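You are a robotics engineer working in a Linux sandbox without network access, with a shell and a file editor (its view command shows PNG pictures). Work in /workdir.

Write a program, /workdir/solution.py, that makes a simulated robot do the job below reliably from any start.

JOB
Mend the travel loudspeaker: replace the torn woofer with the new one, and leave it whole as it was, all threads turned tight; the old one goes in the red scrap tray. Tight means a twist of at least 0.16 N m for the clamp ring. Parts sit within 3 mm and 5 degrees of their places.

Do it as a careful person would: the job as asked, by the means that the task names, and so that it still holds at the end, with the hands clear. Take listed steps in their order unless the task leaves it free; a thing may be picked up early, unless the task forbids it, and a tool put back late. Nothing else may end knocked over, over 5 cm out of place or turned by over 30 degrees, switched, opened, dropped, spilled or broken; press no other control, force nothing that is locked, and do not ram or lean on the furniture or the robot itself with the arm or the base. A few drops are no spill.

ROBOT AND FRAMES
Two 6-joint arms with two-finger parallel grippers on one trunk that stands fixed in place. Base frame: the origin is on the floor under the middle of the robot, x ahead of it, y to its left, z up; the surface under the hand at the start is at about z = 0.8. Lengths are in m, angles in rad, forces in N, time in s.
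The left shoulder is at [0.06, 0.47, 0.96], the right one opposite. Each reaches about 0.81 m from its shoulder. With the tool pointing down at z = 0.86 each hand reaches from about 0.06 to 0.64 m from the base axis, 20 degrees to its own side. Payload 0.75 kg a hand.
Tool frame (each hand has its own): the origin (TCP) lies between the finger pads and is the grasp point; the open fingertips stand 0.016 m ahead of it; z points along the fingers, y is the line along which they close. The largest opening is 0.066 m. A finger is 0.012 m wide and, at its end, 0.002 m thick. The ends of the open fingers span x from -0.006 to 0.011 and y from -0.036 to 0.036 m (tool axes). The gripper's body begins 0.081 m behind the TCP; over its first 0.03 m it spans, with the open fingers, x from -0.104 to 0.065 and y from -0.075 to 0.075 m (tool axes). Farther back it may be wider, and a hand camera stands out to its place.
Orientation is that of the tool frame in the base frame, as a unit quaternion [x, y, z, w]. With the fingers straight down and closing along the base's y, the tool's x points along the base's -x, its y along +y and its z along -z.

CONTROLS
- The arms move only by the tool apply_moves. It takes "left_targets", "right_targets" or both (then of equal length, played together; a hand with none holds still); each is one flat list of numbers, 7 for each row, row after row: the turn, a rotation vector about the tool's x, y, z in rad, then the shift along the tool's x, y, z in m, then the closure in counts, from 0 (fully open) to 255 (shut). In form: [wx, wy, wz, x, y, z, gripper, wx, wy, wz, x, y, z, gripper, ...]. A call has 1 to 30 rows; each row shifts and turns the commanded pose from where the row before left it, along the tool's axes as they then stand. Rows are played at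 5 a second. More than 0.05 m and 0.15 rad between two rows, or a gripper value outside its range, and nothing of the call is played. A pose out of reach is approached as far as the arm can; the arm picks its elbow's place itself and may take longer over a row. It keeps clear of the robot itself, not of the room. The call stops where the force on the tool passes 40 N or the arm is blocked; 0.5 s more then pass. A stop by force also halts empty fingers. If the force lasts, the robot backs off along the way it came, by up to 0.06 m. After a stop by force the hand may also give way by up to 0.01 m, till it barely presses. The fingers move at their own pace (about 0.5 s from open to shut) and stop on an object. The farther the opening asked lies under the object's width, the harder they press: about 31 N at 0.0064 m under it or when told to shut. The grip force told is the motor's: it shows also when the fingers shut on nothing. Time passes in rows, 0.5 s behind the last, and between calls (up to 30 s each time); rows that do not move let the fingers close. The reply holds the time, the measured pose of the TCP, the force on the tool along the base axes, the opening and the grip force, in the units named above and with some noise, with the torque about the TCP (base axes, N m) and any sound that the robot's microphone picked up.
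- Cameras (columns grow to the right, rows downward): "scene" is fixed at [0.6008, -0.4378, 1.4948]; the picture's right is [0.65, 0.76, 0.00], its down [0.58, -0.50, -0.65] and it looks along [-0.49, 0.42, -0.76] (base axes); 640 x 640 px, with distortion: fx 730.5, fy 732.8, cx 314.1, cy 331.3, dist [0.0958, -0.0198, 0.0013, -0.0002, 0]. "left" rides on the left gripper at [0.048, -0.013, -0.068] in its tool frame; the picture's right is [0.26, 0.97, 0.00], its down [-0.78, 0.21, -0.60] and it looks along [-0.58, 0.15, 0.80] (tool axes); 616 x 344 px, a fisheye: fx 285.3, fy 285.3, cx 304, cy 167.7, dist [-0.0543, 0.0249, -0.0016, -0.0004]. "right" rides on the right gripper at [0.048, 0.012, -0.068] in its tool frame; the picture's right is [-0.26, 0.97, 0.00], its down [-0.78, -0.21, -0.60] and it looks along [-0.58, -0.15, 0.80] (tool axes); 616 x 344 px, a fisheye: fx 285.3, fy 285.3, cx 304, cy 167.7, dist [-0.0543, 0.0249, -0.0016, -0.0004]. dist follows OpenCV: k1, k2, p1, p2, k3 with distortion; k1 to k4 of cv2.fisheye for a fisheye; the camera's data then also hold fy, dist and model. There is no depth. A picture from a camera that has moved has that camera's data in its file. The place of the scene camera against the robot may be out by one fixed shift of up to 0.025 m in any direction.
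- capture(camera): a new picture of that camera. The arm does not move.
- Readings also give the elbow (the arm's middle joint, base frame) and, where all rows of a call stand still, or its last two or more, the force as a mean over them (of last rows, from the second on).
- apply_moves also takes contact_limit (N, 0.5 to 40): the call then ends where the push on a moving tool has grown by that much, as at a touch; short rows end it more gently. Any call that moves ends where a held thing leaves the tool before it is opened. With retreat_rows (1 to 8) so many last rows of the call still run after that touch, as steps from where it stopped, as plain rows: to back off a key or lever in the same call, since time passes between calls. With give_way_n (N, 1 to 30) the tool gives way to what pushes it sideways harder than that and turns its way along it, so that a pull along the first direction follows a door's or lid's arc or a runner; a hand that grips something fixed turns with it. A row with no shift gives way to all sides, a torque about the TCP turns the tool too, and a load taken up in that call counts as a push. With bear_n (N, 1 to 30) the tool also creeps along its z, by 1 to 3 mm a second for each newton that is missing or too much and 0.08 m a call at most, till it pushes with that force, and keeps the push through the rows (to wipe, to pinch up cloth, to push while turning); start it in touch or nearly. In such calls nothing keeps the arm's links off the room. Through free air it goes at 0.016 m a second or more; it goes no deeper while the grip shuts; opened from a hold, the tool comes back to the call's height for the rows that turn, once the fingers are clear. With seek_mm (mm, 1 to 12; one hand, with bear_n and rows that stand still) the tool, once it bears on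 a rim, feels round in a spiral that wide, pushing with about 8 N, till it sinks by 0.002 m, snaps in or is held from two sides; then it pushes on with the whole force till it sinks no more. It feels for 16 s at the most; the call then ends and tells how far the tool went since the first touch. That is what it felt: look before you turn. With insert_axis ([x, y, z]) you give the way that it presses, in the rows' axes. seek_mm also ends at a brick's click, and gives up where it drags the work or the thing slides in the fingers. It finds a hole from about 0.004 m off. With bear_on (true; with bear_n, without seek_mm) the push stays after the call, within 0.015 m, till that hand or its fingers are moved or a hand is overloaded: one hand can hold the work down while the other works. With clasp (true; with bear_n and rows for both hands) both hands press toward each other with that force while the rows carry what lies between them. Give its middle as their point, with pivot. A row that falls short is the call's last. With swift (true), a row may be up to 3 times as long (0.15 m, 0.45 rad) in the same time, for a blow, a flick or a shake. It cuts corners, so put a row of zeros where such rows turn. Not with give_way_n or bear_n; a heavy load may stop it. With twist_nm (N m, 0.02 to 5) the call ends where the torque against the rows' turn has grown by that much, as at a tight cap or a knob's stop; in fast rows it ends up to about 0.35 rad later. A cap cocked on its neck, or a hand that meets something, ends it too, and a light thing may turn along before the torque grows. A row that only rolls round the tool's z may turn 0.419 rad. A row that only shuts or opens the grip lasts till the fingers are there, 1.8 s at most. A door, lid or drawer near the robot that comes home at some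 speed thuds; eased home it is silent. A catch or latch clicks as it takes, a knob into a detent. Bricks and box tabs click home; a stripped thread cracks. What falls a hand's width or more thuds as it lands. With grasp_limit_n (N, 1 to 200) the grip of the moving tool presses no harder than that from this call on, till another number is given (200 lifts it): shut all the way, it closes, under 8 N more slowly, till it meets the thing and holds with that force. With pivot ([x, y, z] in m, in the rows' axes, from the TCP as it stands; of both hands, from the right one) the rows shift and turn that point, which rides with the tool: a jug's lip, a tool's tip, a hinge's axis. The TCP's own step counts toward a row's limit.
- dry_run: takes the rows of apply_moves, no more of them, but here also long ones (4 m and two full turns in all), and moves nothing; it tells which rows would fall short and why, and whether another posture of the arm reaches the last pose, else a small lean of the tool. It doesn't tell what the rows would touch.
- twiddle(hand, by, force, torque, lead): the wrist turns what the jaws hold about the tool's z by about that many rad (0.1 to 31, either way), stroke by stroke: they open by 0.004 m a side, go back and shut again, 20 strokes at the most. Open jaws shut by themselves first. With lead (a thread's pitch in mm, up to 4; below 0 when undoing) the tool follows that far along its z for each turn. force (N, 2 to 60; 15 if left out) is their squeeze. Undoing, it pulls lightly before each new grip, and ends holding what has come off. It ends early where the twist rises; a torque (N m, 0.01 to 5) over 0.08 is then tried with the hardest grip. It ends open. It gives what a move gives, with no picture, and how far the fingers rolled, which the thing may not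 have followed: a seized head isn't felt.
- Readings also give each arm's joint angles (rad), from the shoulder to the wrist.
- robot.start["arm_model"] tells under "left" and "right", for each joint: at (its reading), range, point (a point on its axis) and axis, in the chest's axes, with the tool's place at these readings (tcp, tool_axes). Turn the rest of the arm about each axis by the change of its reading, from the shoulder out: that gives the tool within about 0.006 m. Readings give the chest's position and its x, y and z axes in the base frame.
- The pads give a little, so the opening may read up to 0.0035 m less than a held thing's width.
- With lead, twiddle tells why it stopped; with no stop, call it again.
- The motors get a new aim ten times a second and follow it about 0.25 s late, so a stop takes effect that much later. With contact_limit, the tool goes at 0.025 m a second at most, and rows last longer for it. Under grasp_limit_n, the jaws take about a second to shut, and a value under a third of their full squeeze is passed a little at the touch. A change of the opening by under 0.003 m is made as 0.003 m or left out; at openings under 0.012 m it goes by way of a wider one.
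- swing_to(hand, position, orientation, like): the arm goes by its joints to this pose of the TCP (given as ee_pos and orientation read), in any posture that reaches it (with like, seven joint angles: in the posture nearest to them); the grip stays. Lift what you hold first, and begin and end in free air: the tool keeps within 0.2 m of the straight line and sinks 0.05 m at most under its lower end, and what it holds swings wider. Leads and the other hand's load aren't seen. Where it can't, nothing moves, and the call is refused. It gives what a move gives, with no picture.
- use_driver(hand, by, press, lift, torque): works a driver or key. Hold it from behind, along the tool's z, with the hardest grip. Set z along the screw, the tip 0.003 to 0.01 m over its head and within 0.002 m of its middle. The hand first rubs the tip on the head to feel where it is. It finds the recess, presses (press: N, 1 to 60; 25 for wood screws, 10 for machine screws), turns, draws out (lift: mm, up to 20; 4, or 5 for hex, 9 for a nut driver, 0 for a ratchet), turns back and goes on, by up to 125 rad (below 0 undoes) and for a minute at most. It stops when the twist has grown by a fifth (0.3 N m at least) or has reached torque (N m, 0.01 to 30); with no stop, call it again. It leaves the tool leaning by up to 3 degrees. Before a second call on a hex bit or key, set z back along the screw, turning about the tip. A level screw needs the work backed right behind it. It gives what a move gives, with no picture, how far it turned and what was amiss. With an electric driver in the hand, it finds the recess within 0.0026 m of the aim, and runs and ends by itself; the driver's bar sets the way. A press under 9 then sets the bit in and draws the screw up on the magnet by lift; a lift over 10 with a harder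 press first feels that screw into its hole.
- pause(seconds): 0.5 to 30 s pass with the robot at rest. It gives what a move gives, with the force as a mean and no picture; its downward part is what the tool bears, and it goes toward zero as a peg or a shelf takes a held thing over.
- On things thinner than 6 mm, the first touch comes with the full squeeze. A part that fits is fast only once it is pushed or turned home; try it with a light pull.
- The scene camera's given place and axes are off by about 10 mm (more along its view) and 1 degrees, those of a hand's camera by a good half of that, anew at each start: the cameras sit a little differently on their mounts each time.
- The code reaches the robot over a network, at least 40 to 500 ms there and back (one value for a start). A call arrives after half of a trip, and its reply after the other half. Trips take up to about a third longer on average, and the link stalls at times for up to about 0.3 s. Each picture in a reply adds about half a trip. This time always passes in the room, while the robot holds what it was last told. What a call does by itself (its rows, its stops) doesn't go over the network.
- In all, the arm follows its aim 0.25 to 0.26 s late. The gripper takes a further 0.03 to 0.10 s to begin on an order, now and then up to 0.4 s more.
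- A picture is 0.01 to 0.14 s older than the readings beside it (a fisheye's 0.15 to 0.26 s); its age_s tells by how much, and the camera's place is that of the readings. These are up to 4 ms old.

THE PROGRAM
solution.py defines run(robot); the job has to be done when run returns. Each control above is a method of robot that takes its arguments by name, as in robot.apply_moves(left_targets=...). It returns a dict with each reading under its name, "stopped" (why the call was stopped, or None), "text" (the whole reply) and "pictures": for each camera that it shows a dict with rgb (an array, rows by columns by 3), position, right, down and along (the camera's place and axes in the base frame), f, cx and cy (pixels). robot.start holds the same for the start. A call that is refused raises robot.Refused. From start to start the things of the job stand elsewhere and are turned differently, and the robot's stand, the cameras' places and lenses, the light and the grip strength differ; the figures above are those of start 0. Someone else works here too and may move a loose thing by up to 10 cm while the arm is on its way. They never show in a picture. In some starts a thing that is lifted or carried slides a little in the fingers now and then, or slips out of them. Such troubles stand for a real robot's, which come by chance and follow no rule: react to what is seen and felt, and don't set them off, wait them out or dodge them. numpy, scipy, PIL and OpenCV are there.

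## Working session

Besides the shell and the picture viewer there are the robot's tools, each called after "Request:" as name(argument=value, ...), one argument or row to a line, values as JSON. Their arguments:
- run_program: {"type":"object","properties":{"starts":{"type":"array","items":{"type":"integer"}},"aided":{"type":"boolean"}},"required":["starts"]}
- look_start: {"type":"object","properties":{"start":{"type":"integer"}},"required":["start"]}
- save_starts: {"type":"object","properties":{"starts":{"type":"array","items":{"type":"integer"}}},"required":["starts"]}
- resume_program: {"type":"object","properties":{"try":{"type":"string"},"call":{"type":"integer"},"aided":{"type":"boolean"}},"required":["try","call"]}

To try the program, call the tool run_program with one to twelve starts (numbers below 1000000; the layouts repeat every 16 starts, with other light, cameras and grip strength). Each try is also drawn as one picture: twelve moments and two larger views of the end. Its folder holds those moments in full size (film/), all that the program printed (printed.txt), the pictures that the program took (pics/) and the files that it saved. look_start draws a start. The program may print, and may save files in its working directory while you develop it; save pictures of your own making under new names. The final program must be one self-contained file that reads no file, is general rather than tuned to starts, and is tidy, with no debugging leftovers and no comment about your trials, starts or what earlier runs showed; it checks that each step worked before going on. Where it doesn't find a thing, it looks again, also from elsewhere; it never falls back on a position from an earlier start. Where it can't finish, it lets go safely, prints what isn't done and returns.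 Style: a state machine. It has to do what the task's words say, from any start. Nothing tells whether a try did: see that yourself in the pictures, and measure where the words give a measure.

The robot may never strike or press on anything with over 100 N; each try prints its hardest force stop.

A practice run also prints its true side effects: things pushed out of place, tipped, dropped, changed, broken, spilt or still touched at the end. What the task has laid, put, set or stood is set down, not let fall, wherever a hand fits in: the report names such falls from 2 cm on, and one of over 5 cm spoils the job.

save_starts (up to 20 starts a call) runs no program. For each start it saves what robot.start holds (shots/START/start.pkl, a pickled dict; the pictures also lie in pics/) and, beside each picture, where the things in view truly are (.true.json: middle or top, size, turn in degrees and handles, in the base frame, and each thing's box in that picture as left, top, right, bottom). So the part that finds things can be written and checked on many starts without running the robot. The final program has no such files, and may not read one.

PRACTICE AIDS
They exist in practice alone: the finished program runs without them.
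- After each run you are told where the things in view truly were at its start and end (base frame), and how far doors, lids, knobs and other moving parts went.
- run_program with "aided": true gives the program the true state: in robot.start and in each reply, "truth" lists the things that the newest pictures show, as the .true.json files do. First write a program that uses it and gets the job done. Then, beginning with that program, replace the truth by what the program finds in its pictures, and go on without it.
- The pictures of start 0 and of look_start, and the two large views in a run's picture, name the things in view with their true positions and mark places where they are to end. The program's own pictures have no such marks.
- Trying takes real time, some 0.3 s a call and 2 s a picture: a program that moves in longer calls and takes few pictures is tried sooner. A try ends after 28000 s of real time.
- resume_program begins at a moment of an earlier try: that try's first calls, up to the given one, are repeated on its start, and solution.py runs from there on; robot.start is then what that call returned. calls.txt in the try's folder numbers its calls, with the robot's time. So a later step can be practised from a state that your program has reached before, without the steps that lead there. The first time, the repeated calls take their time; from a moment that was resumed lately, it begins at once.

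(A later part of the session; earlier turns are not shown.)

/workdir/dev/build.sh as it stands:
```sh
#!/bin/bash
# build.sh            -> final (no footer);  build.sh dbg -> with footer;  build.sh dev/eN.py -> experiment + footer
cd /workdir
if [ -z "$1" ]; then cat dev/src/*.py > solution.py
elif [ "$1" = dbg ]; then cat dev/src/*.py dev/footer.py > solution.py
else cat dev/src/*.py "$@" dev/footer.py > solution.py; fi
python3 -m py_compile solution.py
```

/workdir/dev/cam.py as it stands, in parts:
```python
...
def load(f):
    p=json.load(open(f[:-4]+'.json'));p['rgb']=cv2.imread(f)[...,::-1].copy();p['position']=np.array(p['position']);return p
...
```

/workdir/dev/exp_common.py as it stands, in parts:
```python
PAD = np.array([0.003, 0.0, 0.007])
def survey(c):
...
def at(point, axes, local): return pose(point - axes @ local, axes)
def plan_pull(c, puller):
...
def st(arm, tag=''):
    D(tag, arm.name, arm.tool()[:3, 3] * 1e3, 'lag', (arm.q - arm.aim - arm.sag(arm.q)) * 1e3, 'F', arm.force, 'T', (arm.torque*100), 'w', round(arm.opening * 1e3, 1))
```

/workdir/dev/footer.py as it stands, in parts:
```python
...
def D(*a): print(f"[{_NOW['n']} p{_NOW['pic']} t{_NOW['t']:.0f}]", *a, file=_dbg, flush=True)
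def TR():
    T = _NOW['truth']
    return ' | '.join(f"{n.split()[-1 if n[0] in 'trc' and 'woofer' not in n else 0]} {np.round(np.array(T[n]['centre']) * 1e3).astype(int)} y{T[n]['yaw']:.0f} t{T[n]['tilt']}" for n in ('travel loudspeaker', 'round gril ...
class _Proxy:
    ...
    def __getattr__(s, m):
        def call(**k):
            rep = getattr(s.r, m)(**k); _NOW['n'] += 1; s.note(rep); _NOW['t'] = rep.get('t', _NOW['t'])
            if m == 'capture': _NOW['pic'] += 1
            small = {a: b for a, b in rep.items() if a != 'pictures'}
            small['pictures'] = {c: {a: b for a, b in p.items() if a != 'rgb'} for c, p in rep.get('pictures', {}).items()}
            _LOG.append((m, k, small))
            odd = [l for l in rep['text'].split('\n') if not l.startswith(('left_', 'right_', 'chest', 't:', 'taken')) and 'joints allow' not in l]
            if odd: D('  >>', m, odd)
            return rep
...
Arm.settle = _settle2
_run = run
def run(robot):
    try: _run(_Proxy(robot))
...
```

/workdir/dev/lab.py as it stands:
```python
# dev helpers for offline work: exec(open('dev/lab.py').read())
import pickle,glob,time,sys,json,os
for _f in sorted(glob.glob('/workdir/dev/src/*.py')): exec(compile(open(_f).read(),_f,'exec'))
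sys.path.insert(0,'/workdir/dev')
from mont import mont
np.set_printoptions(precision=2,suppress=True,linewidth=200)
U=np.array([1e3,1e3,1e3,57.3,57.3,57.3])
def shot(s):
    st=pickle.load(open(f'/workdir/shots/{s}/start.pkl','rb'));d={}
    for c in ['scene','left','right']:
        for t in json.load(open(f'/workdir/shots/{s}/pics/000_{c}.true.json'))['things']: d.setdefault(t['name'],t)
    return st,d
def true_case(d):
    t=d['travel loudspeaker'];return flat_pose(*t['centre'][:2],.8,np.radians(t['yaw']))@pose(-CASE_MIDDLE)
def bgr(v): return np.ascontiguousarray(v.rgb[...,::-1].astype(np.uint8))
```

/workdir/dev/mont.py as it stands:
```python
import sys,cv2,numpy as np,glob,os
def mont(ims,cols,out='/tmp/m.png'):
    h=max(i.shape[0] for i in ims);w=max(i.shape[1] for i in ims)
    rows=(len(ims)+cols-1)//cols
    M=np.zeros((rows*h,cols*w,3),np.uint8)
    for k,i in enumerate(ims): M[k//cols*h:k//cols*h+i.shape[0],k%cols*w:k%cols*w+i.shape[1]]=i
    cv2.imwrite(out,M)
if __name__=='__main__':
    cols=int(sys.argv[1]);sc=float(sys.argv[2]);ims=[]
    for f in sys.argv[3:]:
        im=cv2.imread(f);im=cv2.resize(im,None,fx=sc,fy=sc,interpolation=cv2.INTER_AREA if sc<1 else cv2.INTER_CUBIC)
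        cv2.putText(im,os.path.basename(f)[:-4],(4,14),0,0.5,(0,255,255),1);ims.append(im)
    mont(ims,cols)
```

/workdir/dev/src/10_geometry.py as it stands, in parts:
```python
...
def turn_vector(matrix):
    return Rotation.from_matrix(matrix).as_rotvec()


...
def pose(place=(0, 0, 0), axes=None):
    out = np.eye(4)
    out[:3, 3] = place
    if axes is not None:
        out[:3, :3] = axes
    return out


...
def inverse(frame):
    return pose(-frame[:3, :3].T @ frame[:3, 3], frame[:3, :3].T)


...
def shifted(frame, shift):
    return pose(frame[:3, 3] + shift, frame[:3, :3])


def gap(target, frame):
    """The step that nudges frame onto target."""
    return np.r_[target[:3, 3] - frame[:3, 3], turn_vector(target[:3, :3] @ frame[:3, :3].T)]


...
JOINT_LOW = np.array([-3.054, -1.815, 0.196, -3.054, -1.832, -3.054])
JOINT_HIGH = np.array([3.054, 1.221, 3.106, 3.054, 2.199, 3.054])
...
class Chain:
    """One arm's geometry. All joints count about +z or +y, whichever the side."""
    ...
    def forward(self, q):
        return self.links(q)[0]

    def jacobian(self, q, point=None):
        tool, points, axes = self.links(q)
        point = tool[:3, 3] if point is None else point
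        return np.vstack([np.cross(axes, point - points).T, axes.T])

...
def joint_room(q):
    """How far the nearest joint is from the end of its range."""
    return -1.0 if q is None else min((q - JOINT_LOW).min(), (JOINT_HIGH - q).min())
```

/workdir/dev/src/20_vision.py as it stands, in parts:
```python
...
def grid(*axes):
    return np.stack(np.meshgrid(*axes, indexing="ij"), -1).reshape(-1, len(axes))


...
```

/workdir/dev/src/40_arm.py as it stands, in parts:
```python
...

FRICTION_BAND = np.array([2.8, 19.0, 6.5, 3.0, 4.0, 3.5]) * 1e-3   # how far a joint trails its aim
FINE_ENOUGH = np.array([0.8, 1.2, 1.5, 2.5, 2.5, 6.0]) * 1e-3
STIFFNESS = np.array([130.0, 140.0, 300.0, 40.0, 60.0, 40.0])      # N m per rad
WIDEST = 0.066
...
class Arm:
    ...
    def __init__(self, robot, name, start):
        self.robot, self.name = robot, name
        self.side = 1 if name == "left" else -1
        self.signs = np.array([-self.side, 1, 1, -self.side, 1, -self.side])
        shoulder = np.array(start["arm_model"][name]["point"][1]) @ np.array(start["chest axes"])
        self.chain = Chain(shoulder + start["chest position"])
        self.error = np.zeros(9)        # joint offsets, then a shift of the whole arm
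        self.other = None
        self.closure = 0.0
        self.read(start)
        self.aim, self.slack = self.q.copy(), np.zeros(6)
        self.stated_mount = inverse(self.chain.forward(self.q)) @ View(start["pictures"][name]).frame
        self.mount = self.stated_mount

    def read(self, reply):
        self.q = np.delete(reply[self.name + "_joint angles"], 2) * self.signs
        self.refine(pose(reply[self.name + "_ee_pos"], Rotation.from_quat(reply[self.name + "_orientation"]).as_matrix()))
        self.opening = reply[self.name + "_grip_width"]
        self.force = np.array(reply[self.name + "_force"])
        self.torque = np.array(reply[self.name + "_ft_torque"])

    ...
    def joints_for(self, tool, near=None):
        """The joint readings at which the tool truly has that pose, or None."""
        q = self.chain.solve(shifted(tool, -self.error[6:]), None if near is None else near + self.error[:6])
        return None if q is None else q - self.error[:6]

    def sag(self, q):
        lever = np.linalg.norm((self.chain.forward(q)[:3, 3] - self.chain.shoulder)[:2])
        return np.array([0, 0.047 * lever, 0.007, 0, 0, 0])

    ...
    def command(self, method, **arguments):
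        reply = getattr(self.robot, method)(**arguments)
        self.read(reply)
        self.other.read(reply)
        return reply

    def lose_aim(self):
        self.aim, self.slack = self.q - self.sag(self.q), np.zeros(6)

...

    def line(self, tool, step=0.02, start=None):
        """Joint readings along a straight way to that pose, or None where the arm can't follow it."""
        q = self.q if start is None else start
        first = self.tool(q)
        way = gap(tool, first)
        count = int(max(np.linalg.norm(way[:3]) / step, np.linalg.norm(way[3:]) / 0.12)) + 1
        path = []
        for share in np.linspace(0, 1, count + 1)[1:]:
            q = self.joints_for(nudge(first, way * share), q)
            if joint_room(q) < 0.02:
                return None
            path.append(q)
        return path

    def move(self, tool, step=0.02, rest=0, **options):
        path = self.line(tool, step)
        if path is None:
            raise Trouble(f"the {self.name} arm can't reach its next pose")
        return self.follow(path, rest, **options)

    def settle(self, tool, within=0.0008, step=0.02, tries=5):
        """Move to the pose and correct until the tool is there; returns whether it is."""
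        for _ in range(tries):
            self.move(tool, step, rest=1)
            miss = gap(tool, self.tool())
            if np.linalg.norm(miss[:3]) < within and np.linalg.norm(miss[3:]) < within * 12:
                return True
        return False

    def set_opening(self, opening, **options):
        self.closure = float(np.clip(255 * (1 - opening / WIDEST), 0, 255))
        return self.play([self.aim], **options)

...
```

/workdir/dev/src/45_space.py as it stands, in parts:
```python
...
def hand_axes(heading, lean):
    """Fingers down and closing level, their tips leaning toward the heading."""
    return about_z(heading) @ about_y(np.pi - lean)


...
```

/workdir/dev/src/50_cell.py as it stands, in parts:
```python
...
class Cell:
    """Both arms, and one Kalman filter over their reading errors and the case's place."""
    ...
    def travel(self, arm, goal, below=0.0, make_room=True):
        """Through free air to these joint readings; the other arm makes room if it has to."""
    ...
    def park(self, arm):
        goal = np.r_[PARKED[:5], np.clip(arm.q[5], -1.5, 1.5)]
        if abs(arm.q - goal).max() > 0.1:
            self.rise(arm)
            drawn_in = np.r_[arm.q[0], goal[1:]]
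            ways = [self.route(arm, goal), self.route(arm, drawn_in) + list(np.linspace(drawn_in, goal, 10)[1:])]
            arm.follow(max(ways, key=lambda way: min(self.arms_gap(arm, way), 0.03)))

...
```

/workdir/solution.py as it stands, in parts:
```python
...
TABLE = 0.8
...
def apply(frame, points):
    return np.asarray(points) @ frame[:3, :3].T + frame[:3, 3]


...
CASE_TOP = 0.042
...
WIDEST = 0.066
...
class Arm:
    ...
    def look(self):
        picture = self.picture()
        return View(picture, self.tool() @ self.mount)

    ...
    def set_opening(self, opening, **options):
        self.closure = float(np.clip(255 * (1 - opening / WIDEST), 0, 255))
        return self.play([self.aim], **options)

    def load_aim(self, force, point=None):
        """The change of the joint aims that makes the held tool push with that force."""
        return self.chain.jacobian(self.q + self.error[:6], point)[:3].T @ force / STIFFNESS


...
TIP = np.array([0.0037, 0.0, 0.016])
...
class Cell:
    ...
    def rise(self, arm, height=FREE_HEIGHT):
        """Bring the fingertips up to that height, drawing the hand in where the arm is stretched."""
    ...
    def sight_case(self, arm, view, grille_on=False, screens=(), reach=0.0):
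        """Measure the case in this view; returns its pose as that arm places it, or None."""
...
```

```bash
cd /workdir; cat runs/007_start12/dbg.txt | sed 's/ p0 / /; s/  */ /g' | cut -c1-150 | head -96
```

```text
[1 t0] >> dry_run ['every row is in reach']
[1 t0] every row is in reach
[2 t1] zero [ 0.3 0.1 -0.5 -2.8 0.7 0.1] F [-1. -2.2 -0.8]
[3 t2] start j0 1 [-3.8 0.4 -1.2 -1.1 2.4 1.1] F [-0.6 -2.3 -1.1]
[4 t3] start j0 -2 [ 4.2 -0.6 -1.1 0.2 4.5 -0.8] F [-1.6 -1.1 -0.7]
[5 t4] start j0 1 [-1.2 0.8 -3.5 0.4 5.5 4.8] F [ 0.4 1.1 -0.2]
[6 t5] start j1 1 [ -0.4 -17.1 -4.2 -2. 5.1 1.4] F [0.5 0.7 0.7]
[7 t6] start j1 -2 [ 0.7 21.8 3.6 -2.3 2.7 2.5] F [3.7 2.9 1.2]
[8 t7] start j1 1 [ 0.1 -14.7 9.9 0.2 -5.2 2.2] F [0.5 1.1 2. ]
[9 t8] start j2 1 [ 1. -13. 5.4 -1.6 -5.8 2.8] F [1.6 1.2 1. ]
[10 t9] start j2 -2 [ 1.3 -13.1 14.3 -2.9 -1.5 5. ] F [-1.1 -2.6 -2.9]
[11 t10] start j2 1 [ 1.9 -12.9 -0.1 -3.3 -2.3 5.6] F [0. 0.2 0.5]
[12 t11] start j3 1 [ 0.7 -12.5 1.3 -5. -0.9 -0.8] F [-2.5 -0.7 -0.6]
[13 t12] start j3 -2 [ 1.5 -12.6 2.1 2.3 0.2 0.7] F [0. 0.3 1.9]
[14 t13] start j3 1 [ 0.9 -11.6 1.9 -5.4 0.3 2.5] F [-1.4 -1.4 0.5]
[15 t14] start j4 1 [ 0.8 -12.3 8. -2. -11.9 2.6] F [0.1 0. 0.1]
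[16 t16] start j4 -2 [ 1.7 -11. 5.9 -2. 0.5 3.5] F [ 0.8 -0.7 0. ]
[17 t16] start j4 1 [ 1.7 -11.6 7. -3.3 -10.7 3.5] F [ 0. 0.2 -0.2]
[18 t18] start j5 1 [ 1.9 -11.8 7.7 -3.4 -11.1 -3.3] F [ 0.5 -0.6 0.9]
[19 t19] start j5 -2 [ 1.4 -10.4 6.6 -1.3 -7.4 4.3] F [-0.5 -1. 0.2]
[20 t20] start j5 1 [ 1.7 -12.2 8.9 -1. -5.1 -8.3] F [-2.5 -2.6 -1.9]
[21 t21] swung [ 3. 5. -5. 3.2 9.7 3. ] F [0.6 0.5 1.2]
[22 t22] zero [ 2. 6.3 -3.2 4.2 8.4 1.7] F [0.6 0.6 1.2]
[23 t28] pause [ 2.6 8.3 -2.3 0.6 7.4 3.2] F [-0.8 -1.1 0.8]
[24 t29] j0 1 [-0.7 10. -3.4 -1. 7.7 2.4] F [ 0.9 -0.4 1.8]
[25 t30] j0 -2 [-1.5 8.8 5. 0.4 4.1 -2.8] F [-0.2 -0.4 0.3]
[26 t31] j0 1 [-3.7 8.6 6.9 -0.3 0.6 -0.9] F [ 0.1 -0.5 1.3]
[27 t32] j1 1 [-4.4 -1.4 7.6 -0.2 -0. -1.6] F [-0.8 -1.5 1.9]
[28 t33] j1 -2 [-0.2 44.8 5.7 0.8 2.4 4.3] F [ 1.3 2.3 -1.3]
[29 t34] j1 1 [-0.2 9.4 6.6 2.6 0.8 3.8] F [1.3 0.4 1.4]
[30 t35] j2 1 [ 0.5 9.7 10.2 -0.5 -2. -1. ] F [0.9 0.4 0.5]
[31 t36] j2 -2 [-0.8 7.8 14.2 0.3 -3.1 -3.9] F [-2.8 -2.3 -0.9]
[32 t37] j2 1 [-1.1 9.6 6.7 1.5 -1.2 -4.5] F [1.9 1.1 1.1]
[33 t38] j3 1 [-1.3 9.2 7.3 -0.9 -2.6 -3.5] F [-0.6 0.2 1.4]
[34 t39] j3 -2 [-3.4 9.9 6.9 4. -0.5 -6.8] F [ 0.3 -0.3 0.3]
[35 t40] j3 1 [-3.4 9.2 8.1 -0.3 -1.1 -4.4] F [ 0.4 -0.6 -0.6]
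[36 t41] j4 1 [-3. 8.9 8.3 0.1 -2. -4.6] F [-0.5 -1.5 0. ]
[37 t42] j4 -2 [-2.5 9.9 7.6 0.5 5.9 -3.8] F [-2.1 -0.6 0.4]
[38 t43] j4 1 [-1.9 9.4 7.4 -1.1 2.1 -0.8] F [-3.6 -3.1 -0.7]
[39 t44] j5 1 [-1.9 9.7 7. -0.7 2.2 -0.9] F [0.8 0. 0.1]
[40 t45] j5 -2 [-1.8 10.7 5.7 -0.4 4.2 3. ] F [0.3 0. 1.9]
[41 t46] j5 1 [-1.2 11.4 4.9 -1.9 5.2 -1.8] F [-0.5 -1. 0.1]
[42 t52] pause [-0. 11.9 5.8 -2.9 2.1 -0.4] F [-1.3 -0.6 0. ]
[43 t53] small -1 [-0.6 -0.4 0.7 1.8 -1.2 -1.1] [ 0.4 15.5 8.5 0.9 2.9 0.6]
[44 t54] small -1 [-1.1 -0.5 -0.3 -1.1 -1. -2.7] [ 0.9 19.4 9.5 0.1 5.1 0.9]
[45 t54] small -1 [ 0.1 -0.7 -0.7 -4.8 -2.9 -0.5] [ 3. 23.2 11.1 -1.7 5.2 5.1]
[46 t55] small -1 [-1.3 -1.4 -2. -4.2 -8.1 -2.1] [ 2.7 26.5 11.8 0.9 2. 5.6]
[47 t56] small -1 [-2.4 -0.7 -7. -7.3 -9.1 -6.7] [ 2.6 31.2 8.8 -0.1 3. 2.9]
[48 t57] small -1 [ -4. -1.2 -7.6 -8.2 -9.8 -10. ] [ 1.9 34.7 10.2 0.9 4.3 1.6]
[49 t58] small -1 [ -4. -2.3 -7.7 -11.2 -13.7 -9.1] [ 3. 37.5 12.1 -0.1 2.3 4.5]
[50 t59] small -1 [ -4.5 -2.8 -11.5 -13.2 -13.1 -9.1] [ 3.5 41.1 10.3 -0.1 5. 6.5]
[51 t59] small -1 [ -7.6 -3. -11.8 -11.3 -13.6 -21. ] [ 1.4 44.9 12. 3.8 6.5 -3.4]
[52 t60] small -1 [ -7.4 -9.4 -12.3 -19. -16.3 -21.2] [ 2.6 42.5 13.5 -1.9 5.8 -1.6]
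[53 t61] small -1 [ -9.1 -13.7 -12.7 -17.3 -17.2 -23.5] [ 1.8 42.2 15.2 1.9 6.9 -1.9]
[54 t62] small -1 [-12.6 -12.7 -22.1 -16.4 -16. -29.2] [-0.6 47.2 7.8 4.8 10.1 -5.6]
[55 t63] small -1 [-13. -22.5 -21.9 -23.2 -23.2 -27.8] [-0. 41.4 9.9 -0.1 4.9 -2.2]
[56 t64] small -1 [-13.3 -24.2 -25.1 -22.4 -25.5 -28.4] [ 0.6 43.7 8.7 2.8 4.6 -0.8]
[57 t64] small -1 [-13.7 -25. -31.8 -25.2 -23.3 -28.2] [ 1.3 46.9 4.1 1.9 8.8 1.5]
[58 t65] small -1 [-14.7 -34.7 -30.8 -28.4 -33.4 -28.8] [ 1.3 41.2 7. 0.8 0.7 2.8]
[59 t66] small 1 [-14.6 -35.2 -31.2 -29.3 -34.2 -28.5] [ 0.4 36.7 4.6 -2.2 -2.1 1.1]
[60 t67] small 1 [-15.2 -36.7 -27.2 -26.5 -35.9 -29.7] [-1.2 31.2 6.6 -1.4 -5.8 -2.1]
[61 t68] small 1 [-15.4 -36.1 -25.1 -25.5 -32.4 -28.3] [-2.4 27.8 6.8 -2.4 -4.3 -2.7]
[62 t69] small 1 [-15.1 -36.8 -20.7 -24.5 -34.3 -29.6] [-3.2 23.1 9.1 -3.3 -8.2 -6. ]
[63 t70] small 1 [-14.3 -37.3 -20.5 -19.8 -29.5 -28.1] [-3.3 18.6 7.3 -0.7 -5.4 -6.5]
[64 t70] small 1 [-12.7 -36.6 -17.1 -18.3 -30.1 -18.7] [-2.8 15.3 8.8 -1.2 -8. 1. ]
[65 t71] small 1 [-12.8 -36.5 -17.2 -15.2 -20.2 -19.6] [-3.8 11.3 6.6 -0.1 -0.1 -2. ]
[66 t72] small 1 [-11.7 -36.1 -16.8 -15.3 -21. -18.5] [-3.7 7.8 5. -2.1 -2.9 -2.9]
[67 t73] small 1 [ -9.2 -34.8 -12. -16.2 -19.9 -13.8] [-2.3 5.1 7.8 -5. -3.8 -0.2]
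[68 t74] small 1 [ -9.6 -33.2 -10.6 -11.4 -18.6 -15.4] [-3.6 2.7 7.2 -2.3 -4.5 -3.8]
[69 t75] small 1 [ -6.4 -27.9 -11.7 -12.2 -15.5 -11.5] [-1.5 4. 4.1 -5.1 -3.4 -1.9]
[70 t75] small 1 [ -6.9 -25.5 -9.8 -4.6 -14.7 -12. ] [-2.9 2.4 4. 0.5 -4.6 -4.4]
[71 t76] small 1 [ -7. -25.5 -6.8 -3.7 -15.9 -10.4] [-4. -1.6 5. -0.5 -7.8 -4.8]
[72 t77] small 1 [ -5.3 -16.2 -6.1 -3.1 -8.1 -8.9] [-3.3 3.7 3.7 -1.9 -2. -5.2]
[73 t78] small 1 [ -3.5 -12.1 -6.5 -3. -7.3 1.1] [-2.6 3.8 1.4 -3.8 -3.2 2.7]
[74 t79] small 1 [-4. -9.2 -5.4 4.7 -6.2 0.6] [-4. 2.7 0.5 1.8 -4.1 0.2]
[75 t80] swung [-1.8 29.2 -1.3 -0.1 3.5 -6.5] F [ 2.8 2.1 -0.8]
[76 t82] zero [-1.4 27.4 1. -0.1 2.9 -6.1] F [2.5 2.9 0. ]
[77 t87] pause [-1.4 26.2 1.7 -0.1 3.5 -6.1] F [ 1.5 1.5 -0.7]
[78 t88] j0 1 [-1.4 26.8 0.5 -2.2 4.9 5.2] F [ 0.8 1.2 -0.4]
[79 t89] j0 -2 [10.9 25.8 2.4 -2.3 2.2 5.3] F [-0.7 1.5 -0.6]
[80 t90] j0 1 [ 0.9 24.8 1.7 -1.8 4. 7.2] F [ 0.4 1.6 -0.2]
[81 t91] j1 1 [ 0.1 -0.3 1.4 1.2 2.4 5. ] F [-1.1 -1.9 0.1]
[82 t92] j1 -2 [-0.8 33.1 1. 2. 1.8 1.3] F [2.6 2.2 0. ]
[83 t93] j1 1 [-0.8 -0.3 3. 2. -1.8 3.7] F [-0.6 -1.1 0. ]
[84 t94] j2 1 [ 0.4 1.8 -1.1 1.2 -1.7 3.4] F [0.7 0.5 1.9]
[85 t95] j2 -2 [ 7.3 2.2 16. -0.2 -1.1 10.5] F [-2.1 -1.2 -0.6]
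[86 t96] j2 1 [ 8.8 3.1 -1.1 1.1 0.7 11.9] F [ 0.5 -0.1 0. ]
[87 t97] j3 1 [ 9. 2.5 1. -2.9 1.6 10.1] F [-0.5 -1.1 0. ]
[88 t98] j3 -2 [8.6 2.9 2.4 2. 0.4 8.2] F [-0.8 -1.6 -0.1]
[89 t100] j3 1 [ 8.5 3.1 0.7 -3.9 3.3 11.4] F [-0.5 -0.8 1.2]
[90 t100] j4 1 [ 4.6 2.9 2.1 0.2 -8.7 5.6] F [ 1.4 -0.1 -0.1]
[91 t102] j4 -2 [ 0.1 3.1 2.8 -0. 6.7 -0.7] F [-0.7 0. 1.5]
[92 t103] j4 1 [ -2. 5.5 1.9 4. -10.1 -4.7] F [ 0.1 -0.4 0.3]
[93 t104] j5 1 [-1.1 5. 2.4 2. -6.5 -8.7] F [ 0.3 -0.2 0. ]
[94 t105] j5 -2 [-1.5 4.7 3.1 3. -4.2 2.2] F [-0.2 -1.4 0.2]
[95 t106] j5 1 [ -2. 4.6 3.2 2. -2.5 -10.1] F [-1.1 -0.8 -0.4]
```

```bash
cd /workdir; cat > /tmp/k.py <<'E'
exec(open('dev/lab.py').read())
LOG,V=pickle.load(open('runs/007_start12/log.pkl','rb'))
r=LOG[30][2]
print({k:v for k,v in r.items() if k.startswith('right')})
print([ (m,round(b['t']-a[2]['t'],2)) for a,(m,k,b) in zip(LOG[1:],LOG[2:]) if m!='apply_moves'])
LOG,V=pickle.load(open('runs/006_start12/log.pkl','rb'))
for name,rng in (('right',range(27,34)),('left',range(50,60))):
  side=1 if name=='left' else -1
  ch=Chain([.06,.47*side,.96]);signs=np.array([-side,1,1,-side,1,-side])
  for i in rng:
    m,k,r=LOG[i]
    if m!='apply_moves':continue
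    q=np.delete(r[name+'_joint angles'],2)*signs
    tau=ch.jacobian(q).T@np.r_[r[name+'_force'],r[name+'_ft_torque']]
    print(i+1,name,tau,q)
print(open('runs/006_start12/dbg.txt').read().split('\n')[10][:10])
for m,k,r in LOG[:8]:
    if m=='capture': print(r['pictures']);break
E
python3 /tmp/k.py
```

```text
{'right_ee_pos': [0.4047, -0.146, 0.9324], 'right_orientation': [-0.249, 0.969, 0.004, 0.007], 'right_force': [-2.8, -2.3, -0.9], 'right_ft_torque': [0.08, -0.11, 0.0], 'right_grip_width': 0.066, 'right_finger_force': 0.2, 'right_joint angles': [0.754, 0.433, 0.0, 1.391, 0.0, 1.302, 0.251], 'right_elbow': [0.1908, -0.347, 1.2069], "right joints allow a turn about the tool's z of": [2.793, -3.316]}
[('swing_to', 1.3), ('pause', 5.6), ('pause', 5.7), ('swing_to', 1.7), ('pause', 5.6), ('pause', 5.6)]
28 right [0.32 1.02 0.72 0.01 0.17 0.02] [0.9  0.42 1.77 0.45 0.47 2.42]
29 right [ 0.14 -3.36 -1.27  0.15  0.13 -0.01] [0.9  0.43 1.78 0.49 0.45 2.37]
30 right [ 0.   -9.96 -5.23  0.56 -0.71  0.03] [0.9  0.43 1.78 0.49 0.44 2.37]
31 right [  0.63 -11.88  -7.33   0.83  -1.52   0.01] [0.9  0.43 1.78 0.49 0.44 2.37]
32 right [  0.01 -14.78  -9.21   0.89  -2.11  -0.01] [0.9  0.43 1.78 0.49 0.44 2.37]
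33 right [  0.33 -17.33 -11.43   1.16  -2.72  -0.01] [0.9  0.43 1.78 0.49 0.44 2.37]
51 left [ 0.63 -1.54 -0.12  0.3   0.25  0.12] [-1.05  0.47  1.71  0.27  0.51  2.59]
53 left [0.2  0.15 1.87 0.09 1.08 0.07] [-1.05  0.47  1.71  0.27  0.51  2.6 ]
55 left [ 0.4   2.51  3.29 -0.1   1.35  0.04] [-1.05  0.47  1.71  0.27  0.51  2.59]
57 left [ 0.47  5.23  4.3  -0.13  1.32  0.09] [-1.05  0.47  1.71  0.28  0.52  2.59]
59 left [ 0.47  3.11  4.09 -0.11  1.94 -0.  ] [-1.05  0.47  1.71  0.28  0.51  2.59]
[28 p13 t4
{'left': {'position': array([ 0.34, -0.04,  1.05]), 'right': array([-0.81,  0.59,  0.09]), 'down': array([0.58, 0.75, 0.3 ]), 'along': array([ 0.11,  0.3 , -0.95]), 'f': 285.3, 'cx': 304.0, 'cy': 167.7, 'fy': 285.3, 'dist': array([-0.05,  0.02, -0.  , -0.  ]), 'model': 'fisheye', 'age_s': 0.178}}
```

```bash
cd /workdir
python3 - <<'E'
import re
p='/workdir/dev/src/40_arm.py'
s=open(p).read()
s=s.replace("""FRICTION_BAND = np.array([2.8, 19.0, 6.5, 3.0, 4.0, 3.5]) * 1e-3   # how far a joint trails its aim
FINE_ENOUGH = np.array([0.8, 1.2, 1.5, 2.5, 2.5, 6.0]) * 1e-3
STIFFNESS = np.array([130.0, 140.0, 300.0, 40.0, 60.0, 40.0])      # N m per rad""",
"""FRICTION_BAND = np.array([2.5, 18.5, 4.5, 2.5, 4.5, 3.0]) * 1e-3   # how far a joint trails its aim
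LEAST_STEP = np.array([1.5, 3.0, 2.0, 2.0, 2.0, 6.0]) * 1e-3
STIFFNESS = np.array([130.0, 150.0, 370.0, 40.0, 95.0, 40.0])      # N m per rad""")
s=s.replace("self.aim, self.slack = self.q.copy(), np.zeros(6)\n","self.aim = self.q.copy()\n")
a=s.index("    def lose_aim(self):"); b=s.index("    def line(self")
s=s[:a]+'''    def relax(self):
        """Command the pose at which the arm is at rest where it stands."""
        aim = self.q - self.sag(self.q)
        if joint_room(aim) < 0.02:
            aim = np.clip(aim, JOINT_LOW + 0.02, JOINT_HIGH - 0.02)
        tool = self.chain.forward(aim)
        self.command("swing_to", hand=self.name, position=tool[:3, 3].tolist(),
                     orientation=Rotation.from_matrix(tool[:3, :3]).as_quat().tolist(),
                     like=np.insert(aim * self.signs, 2, 0.0).tolist())
        self.aim = aim

    def play(self, aims, rest=0, **options):
        """Send the commanded pose through these joint aims; returns the last reply."""
        aims = list(aims) + [aims[-1]] * rest
        rows, last, ends = [], self.aim, []
        for aim in aims:
            step = gap(self.chain.forward(aim), self.chain.forward(last))
            count = int(max(np.linalg.norm(step[:3]) / 0.045, np.linalg.norm(step[3:]) / 0.14)) + 1
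            ends += list(np.linspace(last, aim, count + 1)[1:])
            last = aim
        for first, second in zip([self.aim] + ends, ends):
            step = inverse(self.chain.forward(first)) @ self.chain.forward(second)
            rows.append([*turn_vector(step[:3, :3]), *step[:3, 3], self.closure])
        for index in range(0, len(rows), 30):
            targets = {self.name + "_targets": np.ravel(rows[index:index + 30]).tolist()}
            reply = self.command("apply_moves", **targets, **options)
            self.aim = ends[index:index + 30][-1]
            if reply["stopped"] or "out of reach" in reply["text"]:
                self.aim = self.q.copy()
                break
        return reply

    def follow(self, path, rest=0, **options):
        """Take the joints along the path, each aimed ahead by the band in which friction holds it."""
        lead, last, aims = np.zeros(6), self.q, []
        for q in path:
            moves = abs(q - last) > LEAST_STEP
            lead, last = np.where(moves, np.sign(q - last) * FRICTION_BAND, lead), np.where(moves, q, last)
            if not aims and len(path) > 1:
                aims.append(self.q + lead - self.sag(self.q))
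            aims.append(q + lead - self.sag(q))
        return self.play(aims, rest, **options)

'''+s[b:]
a=s.index("    def settle(self"); b=s.index("    def set_opening")
s=s[:a]+'''    def settle(self, tool, across=0.0006, height=0.0012, tries=8):
        """Move to the pose and trim, with as few joints as will do, until the tool is there."""
        self.move(tool, rest=1)
        allowed = np.r_[across, across, height, np.radians([0.8, 0.8, 1.5])]
        lead, last = np.zeros(6), np.zeros(6)
        for _ in range(tries):
            miss = gap(tool, self.tool()) / allowed
            if max(np.hypot(*miss[:2]), abs(miss[2]), np.hypot(*miss[3:5]), abs(miss[5])) < 1:
                return True
            step = self.trim(self.chain.jacobian(self.q + self.error[:6]) / allowed[:, None], miss)
            lead = np.where(step * last > 0, lead + 0.6 * step, 0.8 * np.sign(step) * FRICTION_BAND)
            self.play([self.q + step + lead - self.sag(self.q)], rest=1)
            last = step
        return False

    @staticmethod
    def trim(rows, miss):
        """The joint step that best makes up the miss, given that each joint it moves adds its own scatter."""
        def outcome(used):
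            step = np.zeros(6)
            step[used] = np.linalg.lstsq(rows[:, used], miss, rcond=None)[0]
            return ((rows @ step - miss) ** 2).sum() + 0.4 * ((rows * LEAST_STEP)[:, used] ** 2).sum(), step
        choices = grid(*[[False, True]] * 6)[1:]
        return min(map(outcome, choices), key=lambda found: found[0])[1]

'''+s[b:]
open(p,'w').write(s)
E
cat > dev/e7.py <<'E'
def run(robot):
    c = Cell(robot); A = c.right; A.relax(); c.left.relax(); c.park(c.left)
    rng = np.random.default_rng(1); tr = A.trim
    def trim(rows, miss):
        s = tr(rows, miss); D('   miss', gap(G, A.tool()) * _U, 'step', s * 1e3); return s
    A.trim = trim
    for k in range(14):
        r = rng.uniform(0.35, 0.57); a = rng.uniform(0.5, 1.1)
        G = pose((0.06 + r * np.cos(a), -0.47 + r * np.sin(a), 0.92), hand_axes(a + rng.uniform(-2, 2), 0.0))
        c.travel(A, A.joints_for(shifted(G, Z * 0.03))); D('r', round(r, 2))
        A.settle(G)
E
dev/build.sh dev/e7.py
```

```text
(no output)
```

Request:
run_program(
  starts=[12,16],
  aided=true,
)

```text
start 12: the program ran to its end; ended at 110 s after 70 calls; force stops 0; side effects: none; picture: runs/008_start12/film.png
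truly, at the start (base frame, m): travel loudspeaker middle [0.349, -0.016, 0.824], turned -83.0 degrees; new woofer middle [0.248, 0.019, 0.812], turned 157.0 degrees; clamp ring middle [0.345, 0.015, 0.851], turned -83.0 degrees; round grille middle [0.345, 0.015, 0.852], turned -83.0 degrees; torn woofer middle [0.345, 0.015, 0.843], turned -83.0 degrees; red scrap tray top [0.34, 0.14, 0.804], turned -87.0 degrees; scrap tray middle [0.34, 0.14, 0.812], turned -87.0 degrees; index card middle [0.59, 0.165, 0.801], turned 0.0 degrees; rubber stamp middle [0.695, 0.135, 0.833], turned -90.0 degrees; fault note middle [0.66, 0.02, 0.802], turned -82.0 degrees; bottom cover middle [0.651, -0.1, 0.802], turned -88.0 degrees; ink pad middle [0.75, 0.195, 0.805], turned -90.0 degrees
truly, at the end (base frame, m): travel loudspeaker middle [0.349, -0.016, 0.824], turned -83.0 degrees; new woofer middle [0.248, 0.019, 0.812], turned 157.0 degrees; clamp ring middle [0.345, 0.015, 0.851], turned -83.0 degrees; round grille middle [0.345, 0.015, 0.852], turned -83.0 degrees; torn woofer middle [0.345, 0.015, 0.843], turned -83.0 degrees; red scrap tray top [0.34, 0.14, 0.804], turned -87.0 degrees; scrap tray middle [0.34, 0.14, 0.812], turned -87.0 degrees; bottom cover middle [0.651, -0.1, 0.802], turned -88.0 degrees; screw tray middle [0.6, -0.405, 0.804], turned -90.0 degrees; battery link middle [0.624, -0.439, 0.804], turned -82.0 degrees; fault note middle [0.66, 0.02, 0.802], turned -82.0 degrees

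start 16: the program ran to its end; ended at 116 s after 64 calls; force stops 0; side effects: none; picture: runs/008_start16/film.png
truly, at the start (base frame, m): travel loudspeaker middle [0.365, -0.234, 0.824], turned -85.0 degrees; new woofer middle [0.265, -0.139, 0.812], turned -158.0 degrees; clamp ring middle [0.362, -0.203, 0.851], turned -85.0 degrees; round grille middle [0.362, -0.203, 0.852], turned -85.0 degrees; torn woofer middle [0.362, -0.203, 0.843], turned -85.0 degrees; red scrap tray top [0.319, 0.005, 0.804], turned -20.0 degrees; screw tray middle [0.55, -0.455, 0.804], turned -90.0 degrees; battery link middle [0.574, -0.489, 0.804], turned -82.0 degrees; index card middle [0.54, 0.115, 0.801], turned 0.0 degrees
truly, at the end (base frame, m): travel loudspeaker middle [0.365, -0.234, 0.824], turned -85.0 degrees; new woofer middle [0.265, -0.139, 0.812], turned -158.0 degrees; clamp ring middle [0.362, -0.203, 0.851], turned -85.0 degrees; round grille middle [0.362, -0.203, 0.852], turned -85.0 degrees; torn woofer middle [0.362, -0.203, 0.843], turned -85.0 degrees; red scrap tray top [0.319, 0.005, 0.804], turned -20.0 degrees; scrap tray middle [0.319, 0.005, 0.812], turned -20.0 degrees; bottom cover middle [0.601, -0.15, 0.802], turned -88.0 degrees; fault note middle [0.61, -0.03, 0.802], turned -82.0 degrees; screw tray middle [0.55, -0.455, 0.804], turned -90.0 degrees; index card middle [0.54, 0.115, 0.801], turned 0.0 degrees; battery link middle [0.574, -0.489, 0.804], turned -82.0 degrees
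truly, parts that move: glue drying box power key slides from 0 (shut) to 2 (open) mm: -0 at the start, -0 to -0 on the way, -0 at the end
```

```bash
cd /workdir; cat runs/008_start12/dbg.txt | sed 's/ p0 / /; s/  */ /g' | cut -c1-150 | head -60; grep settle runs/008_start16/dbg.txt| sed 's/ p0 / /; s/  */ /g'
```

```text
[4 t6] r 0.46
[5 t8] miss [-0.6 -1.6 -2. -0.2 0.2 0.2] step [0. 0. 6.2 0. 0. 0. ]
[6 t9] miss [-0.2 -1.2 -1.3 -0.1 0.1 0.2] step [ 0. 0. 4.2 -2. 0. 0. ]
[7 t10] miss [ 0.5 -0.4 -0.2 0.1 0.1 0.2] step [ 0. 0. 0. -3.1 0. 0. ]
[8 t11] miss [-0. 0.7 0.2 0.4 0.2 0.1] step [ 0. 0. 0. 1.8 -2.9 0. ]
[9 t12] settle right 5 True [ 0.1 0.1 -0.3 -0.2 -0.2 -0.1]
[10 t15] r 0.56
[11 t17] settle right 1 True [ 0.3 0.5 -1. -0.1 0.1 0.1]
[12 t19] r 0.53
[13 t20] miss [-1.3 -0.2 -1.4 0.1 0.2 0.2] step [0. 0. 4.4 3.7 0. 0. ]
[14 t21] miss [-0.5 0.9 1. 0.2 -0.2 0.2] step [ 0. 0. -1.9 4.9 0. 0. ]
[15 t22] miss [-0.1 -1. -0.3 -0.3 -0.3 0.2] step [ 0. 0. 0. -3.5 3.2 0. ]
[16 t23] miss [-0.5 0.4 -0.3 0.2 -0.2 0.2] step [0. 0. 0. 3.1 0. 0. ]
[17 t24] settle right 5 True [ 0.2 -0.4 0.4 -0.3 0.3 -0.2]
[18 t27] r 0.36
[19 t28] miss [ 0.3 -0.1 1.7 -0.2 0.1 0.1] step [ 0. 0. -6.4 -1.8 10.4 0. ]
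[20 t30] miss [0.3 1.2 1.9 0. 0.2 0.1] step [ 0. 0. -7.2 2.4 6.6 0. ]
[21 t30] settle right 3 True [-0.5 -0.2 -0.1 0.1 0.1 -0.2]
[22 t33] r 0.42
[23 t35] miss [-1. -1.1 -0.3 0.3 0. 0.1] step [0. 0. 0. 0. 6.9 0. ]
[24 t36] settle right 2 True [ 0.4 0.1 0.4 -0.6 0.2 -0.1]
[25 t38] r 0.45
[26 t40] miss [-1.3 -1.4 -2.1 -0. 0.1 0. ] step [ 0. 0. 6.3 -2.1 0. 0. ]
[27 t41] miss [-0.8 -0.9 -1.9 0.2 0. 0. ] step [ 0. 0. 6.9 0. -4.6 0. ]
[28 t42] settle right 3 True [-0.3 0.4 -0.5 -0.4 0.1 -0. ]
[29 t45] r 0.39
[30 t47] miss [-1.1 1.3 -0.8 -0.1 0.1 0.1] step [4.4 2. 0. 0. 0. 0. ]
[31 t48] miss [-0.9 1.4 -0.3 -0. -0. 0.1] step [4.3 0. 0. 0. 0. 0. ]
[32 t49] miss [ 0.2 1. -0.3 0.2 -0.2 -0.1] step [ 0. 0. 0. 3.6 -3.9 0. ]
[33 t50] settle right 4 True [-0.3 -0.5 0.5 0.1 0.2 0.1]
[34 t53] r 0.41
[35 t54] miss [-0.1 -0.3 -2.1 -0.1 0. -0.1] step [0. 5. 0. 0. 0. 0.]
[36 t55] miss [ 0.5 -0.4 -1.6 -0.1 0. -0. ] step [ 0. 3.6 0. -3.6 0. 0. ]
[37 t56] miss [ 0.4 -0.4 -1.5 -0. 0. -0. ] step [ 0. 3.4 0. -3.2 0. 0. ]
[38 t57] miss [-0.6 0.8 -0.9 0.3 0.2 -0. ] step [0. 0. 0. 5.1 0. 0. ]
[39 t58] miss [ 0.7 -0. -1. 0.1 -0.1 0.1] step [ 0. 2.4 0. -2.9 -3. 0. ]
[40 t59] miss [-0.6 -0.7 -0.9 -0.2 0.2 0.1] step [0. 0. 3. 0. 0. 0.]
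[41 t60] miss [-0.2 -1. -0.9 -0.2 0.2 0.2] step [ 0. 0. 2.8 -3.2 0. 0. ]
[42 t61] miss [ 0.2 -0.9 -0.5 -0.1 0. 0.2] step [ 0. 0. 0. -4.3 2.4 0. ]
[43 t62] settle right 9 False [ 0.4 -0.5 0.4 -0.2 -0.3 -0.2]
[44 t67] r 0.56
[45 t68] miss [ 0.2 -0.2 3.5 0.1 -0.1 0.1] step [ 0. 0. -11.7 -1.5 11.8 0. ]
[46 t69] miss [ 0.7 0.5 1.1 0. -0.3 0.1] step [ 0. 0. -3.9 -1.5 0. 0. ]
[47 t70] miss [-0.3 -0.5 -1.9 -0.1 -0.1 0.1] step [ 0. 0. 6.3 0. -3.5 0. ]
[48 t71] settle right 4 True [-0.1 -0.2 -0.2 -0.1 0.1 -0.1]
[49 t75] r 0.41
[50 t77] miss [-0. -0.4 -1.9 -0.2 0.2 0. ] step [ 0. 4.7 0. -1.7 0. 0. ]
[51 t78] miss [ 0.1 -0.3 -1.6 -0.2 0.2 0. ] step [ 0. 3.9 0. -1.6 0. 0. ]
[52 t79] settle right 3 True [-0.1 0.1 0.7 0.1 0.1 0.1]
[53 t83] r 0.46
[54 t84] miss [-2. -1.6 0.1 -0. 0.3 -0.1] step [ 0. 0. 0. -1.3 12.6 0. ]
[55 t85] settle right 2 True [ 0.3 0.4 0.1 -0.5 0.4 0.1]
[56 t88] r 0.52
[57 t90] miss [-1.5 -0.8 -0.7 -0.7 0.2 0.1] step [0. 0. 0. 2.6 8. 0. ]
[58 t91] miss [ 1.2 0.1 2. -0.3 -0.5 0.2] step [ 0. 0. -6.8 -4.8 4.2 0. ]
[59 t92] miss [ 0.5 1.5 1.6 0. -0.3 0.3] step [ 0. 0. -5.7 2.5 0. -5.1]
[60 t93] settle right 4 True [ 0.1 -0.3 0.3 0.3 0.2 -0.3]
[61 t97] r 0.36
[62 t99] miss [-1.5 -1.3 -1.3 -0.3 0.1 0.2] step [0. 0. 5.9 0. 0. 0. ]
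[63 t100] miss [-0.9 -1.4 -0.8 -0.4 -0. 0.2] step [ 0. 2. 0. -1.8 7.8 0. ]
[6 t10] settle right 2 True [ 0. 0.4 0.6 -0.5 -0. -0.1]
[8 t15] settle right 1 True [ 0.4 -0.2 -0.4 0.1 0.2 -0. ]
[14 t24] settle right 5 True [ 0.5 0.3 1. 0.4 -0. 0.2]
[18 t31] settle right 3 True [ 0.5 0.3 -0.1 0.1 -0.4 -0.2]
[20 t35] settle right 1 True [ 0.2 -0.1 -0.1 0. 0. -0.1]
[23 t41] settle right 2 True [ 0.2 0.2 -0.1 -0. 0.1 -0. ]
[26 t47] settle right 2 True [-0.3 -0.5 -0.3 -0.2 0.3 -0.1]
[31 t56] settle right 4 True [ 0.1 -0.2 0.5 -0.1 0.5 0. ]
[36 t66] settle right 4 True [ 0.3 0.1 -0.3 -0.5 -0. -0.1]
[40 t74] settle right 3 True [-0.2 -0.4 -0.1 -0.3 0.2 0.1]
[44 t82] settle right 3 True [-0.3 0.1 0. -0.2 0.3 -0. ]
[48 t90] settle right 3 True [-0.2 0.3 -0. 0.1 0.7 0.1]
[54 t101] settle right 5 True [ 0.3 -0.4 -0.4 -0.4 0.5 -0. ]
[64 t116] settle right 9 False [ 0.6 -0.4 0.8 -0.3 0.4 0.2]
```

```bash
cd /workdir; head -8 runs/006_start12/calls.txt | cut -c1-150; tail -2 runs/006_start12/calls.txt | cut -c1-150; tail -1 runs/006_start12/dbg.txt | cut -c1-100; head -4 runs/007_start12/calls.txt | cut -c1-150
```

```text
1 3.4 s apply_moves
2 6.3 s apply_moves
3 6.4 s capture
4 6.6 s capture
5 10.3 s apply_moves
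6 10.4 s capture
7 10.6 s capture
8 12.8 s apply_moves
78 97.5 s capture
79 97.7 s capture
[77 p30 t97]   >> apply_moves ['stops so far: 1, the hardest at 41 N']
1 0.1 s dry_run
2 1.1 s apply_moves
3 2.1 s apply_moves
4 3.2 s apply_moves
```

```bash
cd /workdir; python3 - <<'E'
p='dev/footer.py'
s=open(p).read()
s=s.replace("_run = run\n",'''class _P(_pickle.Pickler):
    def persistent_id(s, o):
        if isinstance(o, _Proxy): return 'robot'
        if isinstance(o, type) and globals().get(o.__name__) is o and o.__module__ == __name__: return o.__name__
class _UP(_pickle.Unpickler):
    def persistent_load(s, k): return s.robot if k == 'robot' else globals()[k]
def CK(obj, name):
    with open(f"ck_{_NOW['n']:04d}_{name}.pkl", 'wb') as f: _P(f).dump((obj, dict(_NOW)))
def LOAD(robot):
    import base64, io
    u = _UP(io.BytesIO(base64.b64decode(_STATE))); u.robot = robot; obj, now = u.load(); _NOW.update(now); _NOW['pic'] = 0; return obj
_run = run
''')
s=s.replace("if odd: D('  >>', m, odd)","odd = [l for l in odd if not l.startswith('stops so far')]\n            if odd: D('  >>', m, odd)")
open(p,'w').write(s)
E
cat > dev/build.sh <<'E'
#!/bin/bash
# build.sh -> final (no footer);  build.sh dbg -> with footer;  build.sh dev/eN.py -> experiment + footer;  CK=file.pkl embeds a checkpoint
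cd /workdir
if [ -z "$1" ]; then cat dev/src/*.py > solution.py
elif [ "$1" = dbg ]; then cat dev/src/*.py dev/footer.py > solution.py
else cat dev/src/*.py "$@" dev/footer.py > solution.py; fi
if [ -n "$CK" ]; then echo "_STATE = '$(base64 -w0 $CK)'" >> solution.py; fi
python3 -m py_compile solution.py
E
cat > dev/e8.py <<'E'
def run(robot):
    c = Cell(robot); c.left.relax(); c.right.relax(); survey(c); P, H = c.left, c.right
    a, b = plan_pull(c, P)
    c.travel(H, H.joints_for(at(apply(c.case, [0.041, 0.002, 0.09]), b, TIP)))
    S = c.sight_case(H, H.look(), True)
    H.set_opening(0.0)
    H.settle(at(apply(S, [0.041, 0.002, CASE_TOP + 0.008]), b, TIP), 0.001, 0.002); st(H)
    H.move(at(apply(S, [0.041, 0.002, CASE_TOP - 0.001]), b, TIP)); st(H)
    H.play([H.aim + H.load_aim(-Z * 16)], rest=2); st(H, 'press')
    c.travel(P, P.joints_for(at(apply(c.case, Z * 0.09), a, PAD)), make_room=False)
    S = c.sight_case(P, P.look(), True)
    P.move(at(apply(S, Z * 0.072), a, PAD), rest=1)
    S = c.sight_case(P, P.look(), True)
    P.settle(at(apply(S, Z * 0.054), a, PAD)); P.look()
    P.set_opening(0.0); st(P, 'shut'); P.look(); T0 = P.tool(); CK(c, 'gripped')
    for i in range(1, 14):
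        P.follow([P.joints_for(shifted(T0, Z * 0.003 * i), P.q)], rest=1); st(P, 'pull'); D(H.force); P.look(); D(TR())
        if P.tool()[2, 3] > T0[2, 3] + 0.022: break
    P.move(shifted(T0, Z * 0.04)); P.look()
    c.rise(H); c.park(H)
    spot = np.array([0.45, 0.04, TABLE + 0.012])
    P.move(at(spot + Z * 0.085, a, PAD)); P.move(at(spot + Z * 0.01, a, PAD), rest=1); P.look(); D(TR())
    P.move(at(spot - Z * 0.008, a, PAD), step=0.004, contact_limit=4); st(P, 'down'); P.look(); D(TR())
    P.set_opening(WIDEST); c.rise(P); P.relax(); P.look(); D(TR())
    for hd in (-1.0, 0.5):
        for h in (0.11, 0.075):
            c.travel(P, P.joints_for(at(apply(c.case, Z * h), hand_axes(hd, 0), TIP)))
            c.sight_case(P, P.look())
    D(TR()); CK(c, 'open')
E
dev/build.sh dev/exp_common.py dev/e8.py
```

```text
(no output)
```

Request:
run_program(
  starts=[12],
  aided=true,
)

```text
start 12: the program ran to its end; ended at 113 s after 83 calls; force stops 0; side effects: none; picture: runs/009_start12/film.png
truly, at the start (base frame, m): travel loudspeaker middle [0.349, -0.016, 0.824], turned -83.0 degrees; new woofer middle [0.248, 0.019, 0.812], turned 157.0 degrees; clamp ring middle [0.345, 0.015, 0.851], turned -83.0 degrees; round grille middle [0.345, 0.015, 0.852], turned -83.0 degrees; torn woofer middle [0.345, 0.015, 0.843], turned -83.0 degrees; red scrap tray top [0.34, 0.14, 0.804], turned -87.0 degrees; scrap tray middle [0.34, 0.14, 0.812], turned -87.0 degrees; index card middle [0.59, 0.165, 0.801], turned 0.0 degrees; rubber stamp middle [0.695, 0.135, 0.833], turned -90.0 degrees; fault note middle [0.66, 0.02, 0.802], turned -82.0 degrees; bottom cover middle [0.651, -0.1, 0.802], turned -88.0 degrees; ink pad middle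 [0.75, 0.195, 0.805], turned -90.0 degrees
truly, at the end (base frame, m): travel loudspeaker middle [0.347, -0.015, 0.824], turned -82.0 degrees; new woofer middle [0.248, 0.019, 0.812], turned 157.0 degrees; clamp ring middle [0.343, 0.016, 0.851], turned -82.0 degrees; round grille middle [0.452, 0.042, 0.81], turned -83.0 degrees; torn woofer middle [0.343, 0.016, 0.843], turned -82.0 degrees; scrap tray middle [0.34, 0.14, 0.812], turned -87.0 degrees; index card middle [0.59, 0.165, 0.801], turned 0.0 degrees; fault note middle [0.66, 0.02, 0.802], turned -82.0 degrees; bottom cover middle [0.651, -0.1, 0.802], turned -88.0 degrees; screw tray middle [0.6, -0.405, 0.804], turned -90.0 degrees; battery link middle [0.624, -0.439, 0.804], turned -82.0 degrees; board screw middle [0.614, -0.378, 0.805], turned -50.0 degrees; board screw middle [0.614, -0.359, 0.805], turned -90.0 degrees; board screw middle [0.63, -0.382, 0.805], turned 30.0 degrees; rubber stamp middle [0.695, 0.135, 0.833], turned -90.0 degrees; board screw middle [0.63, -0.363, 0.805], turned -10.0 degrees
```

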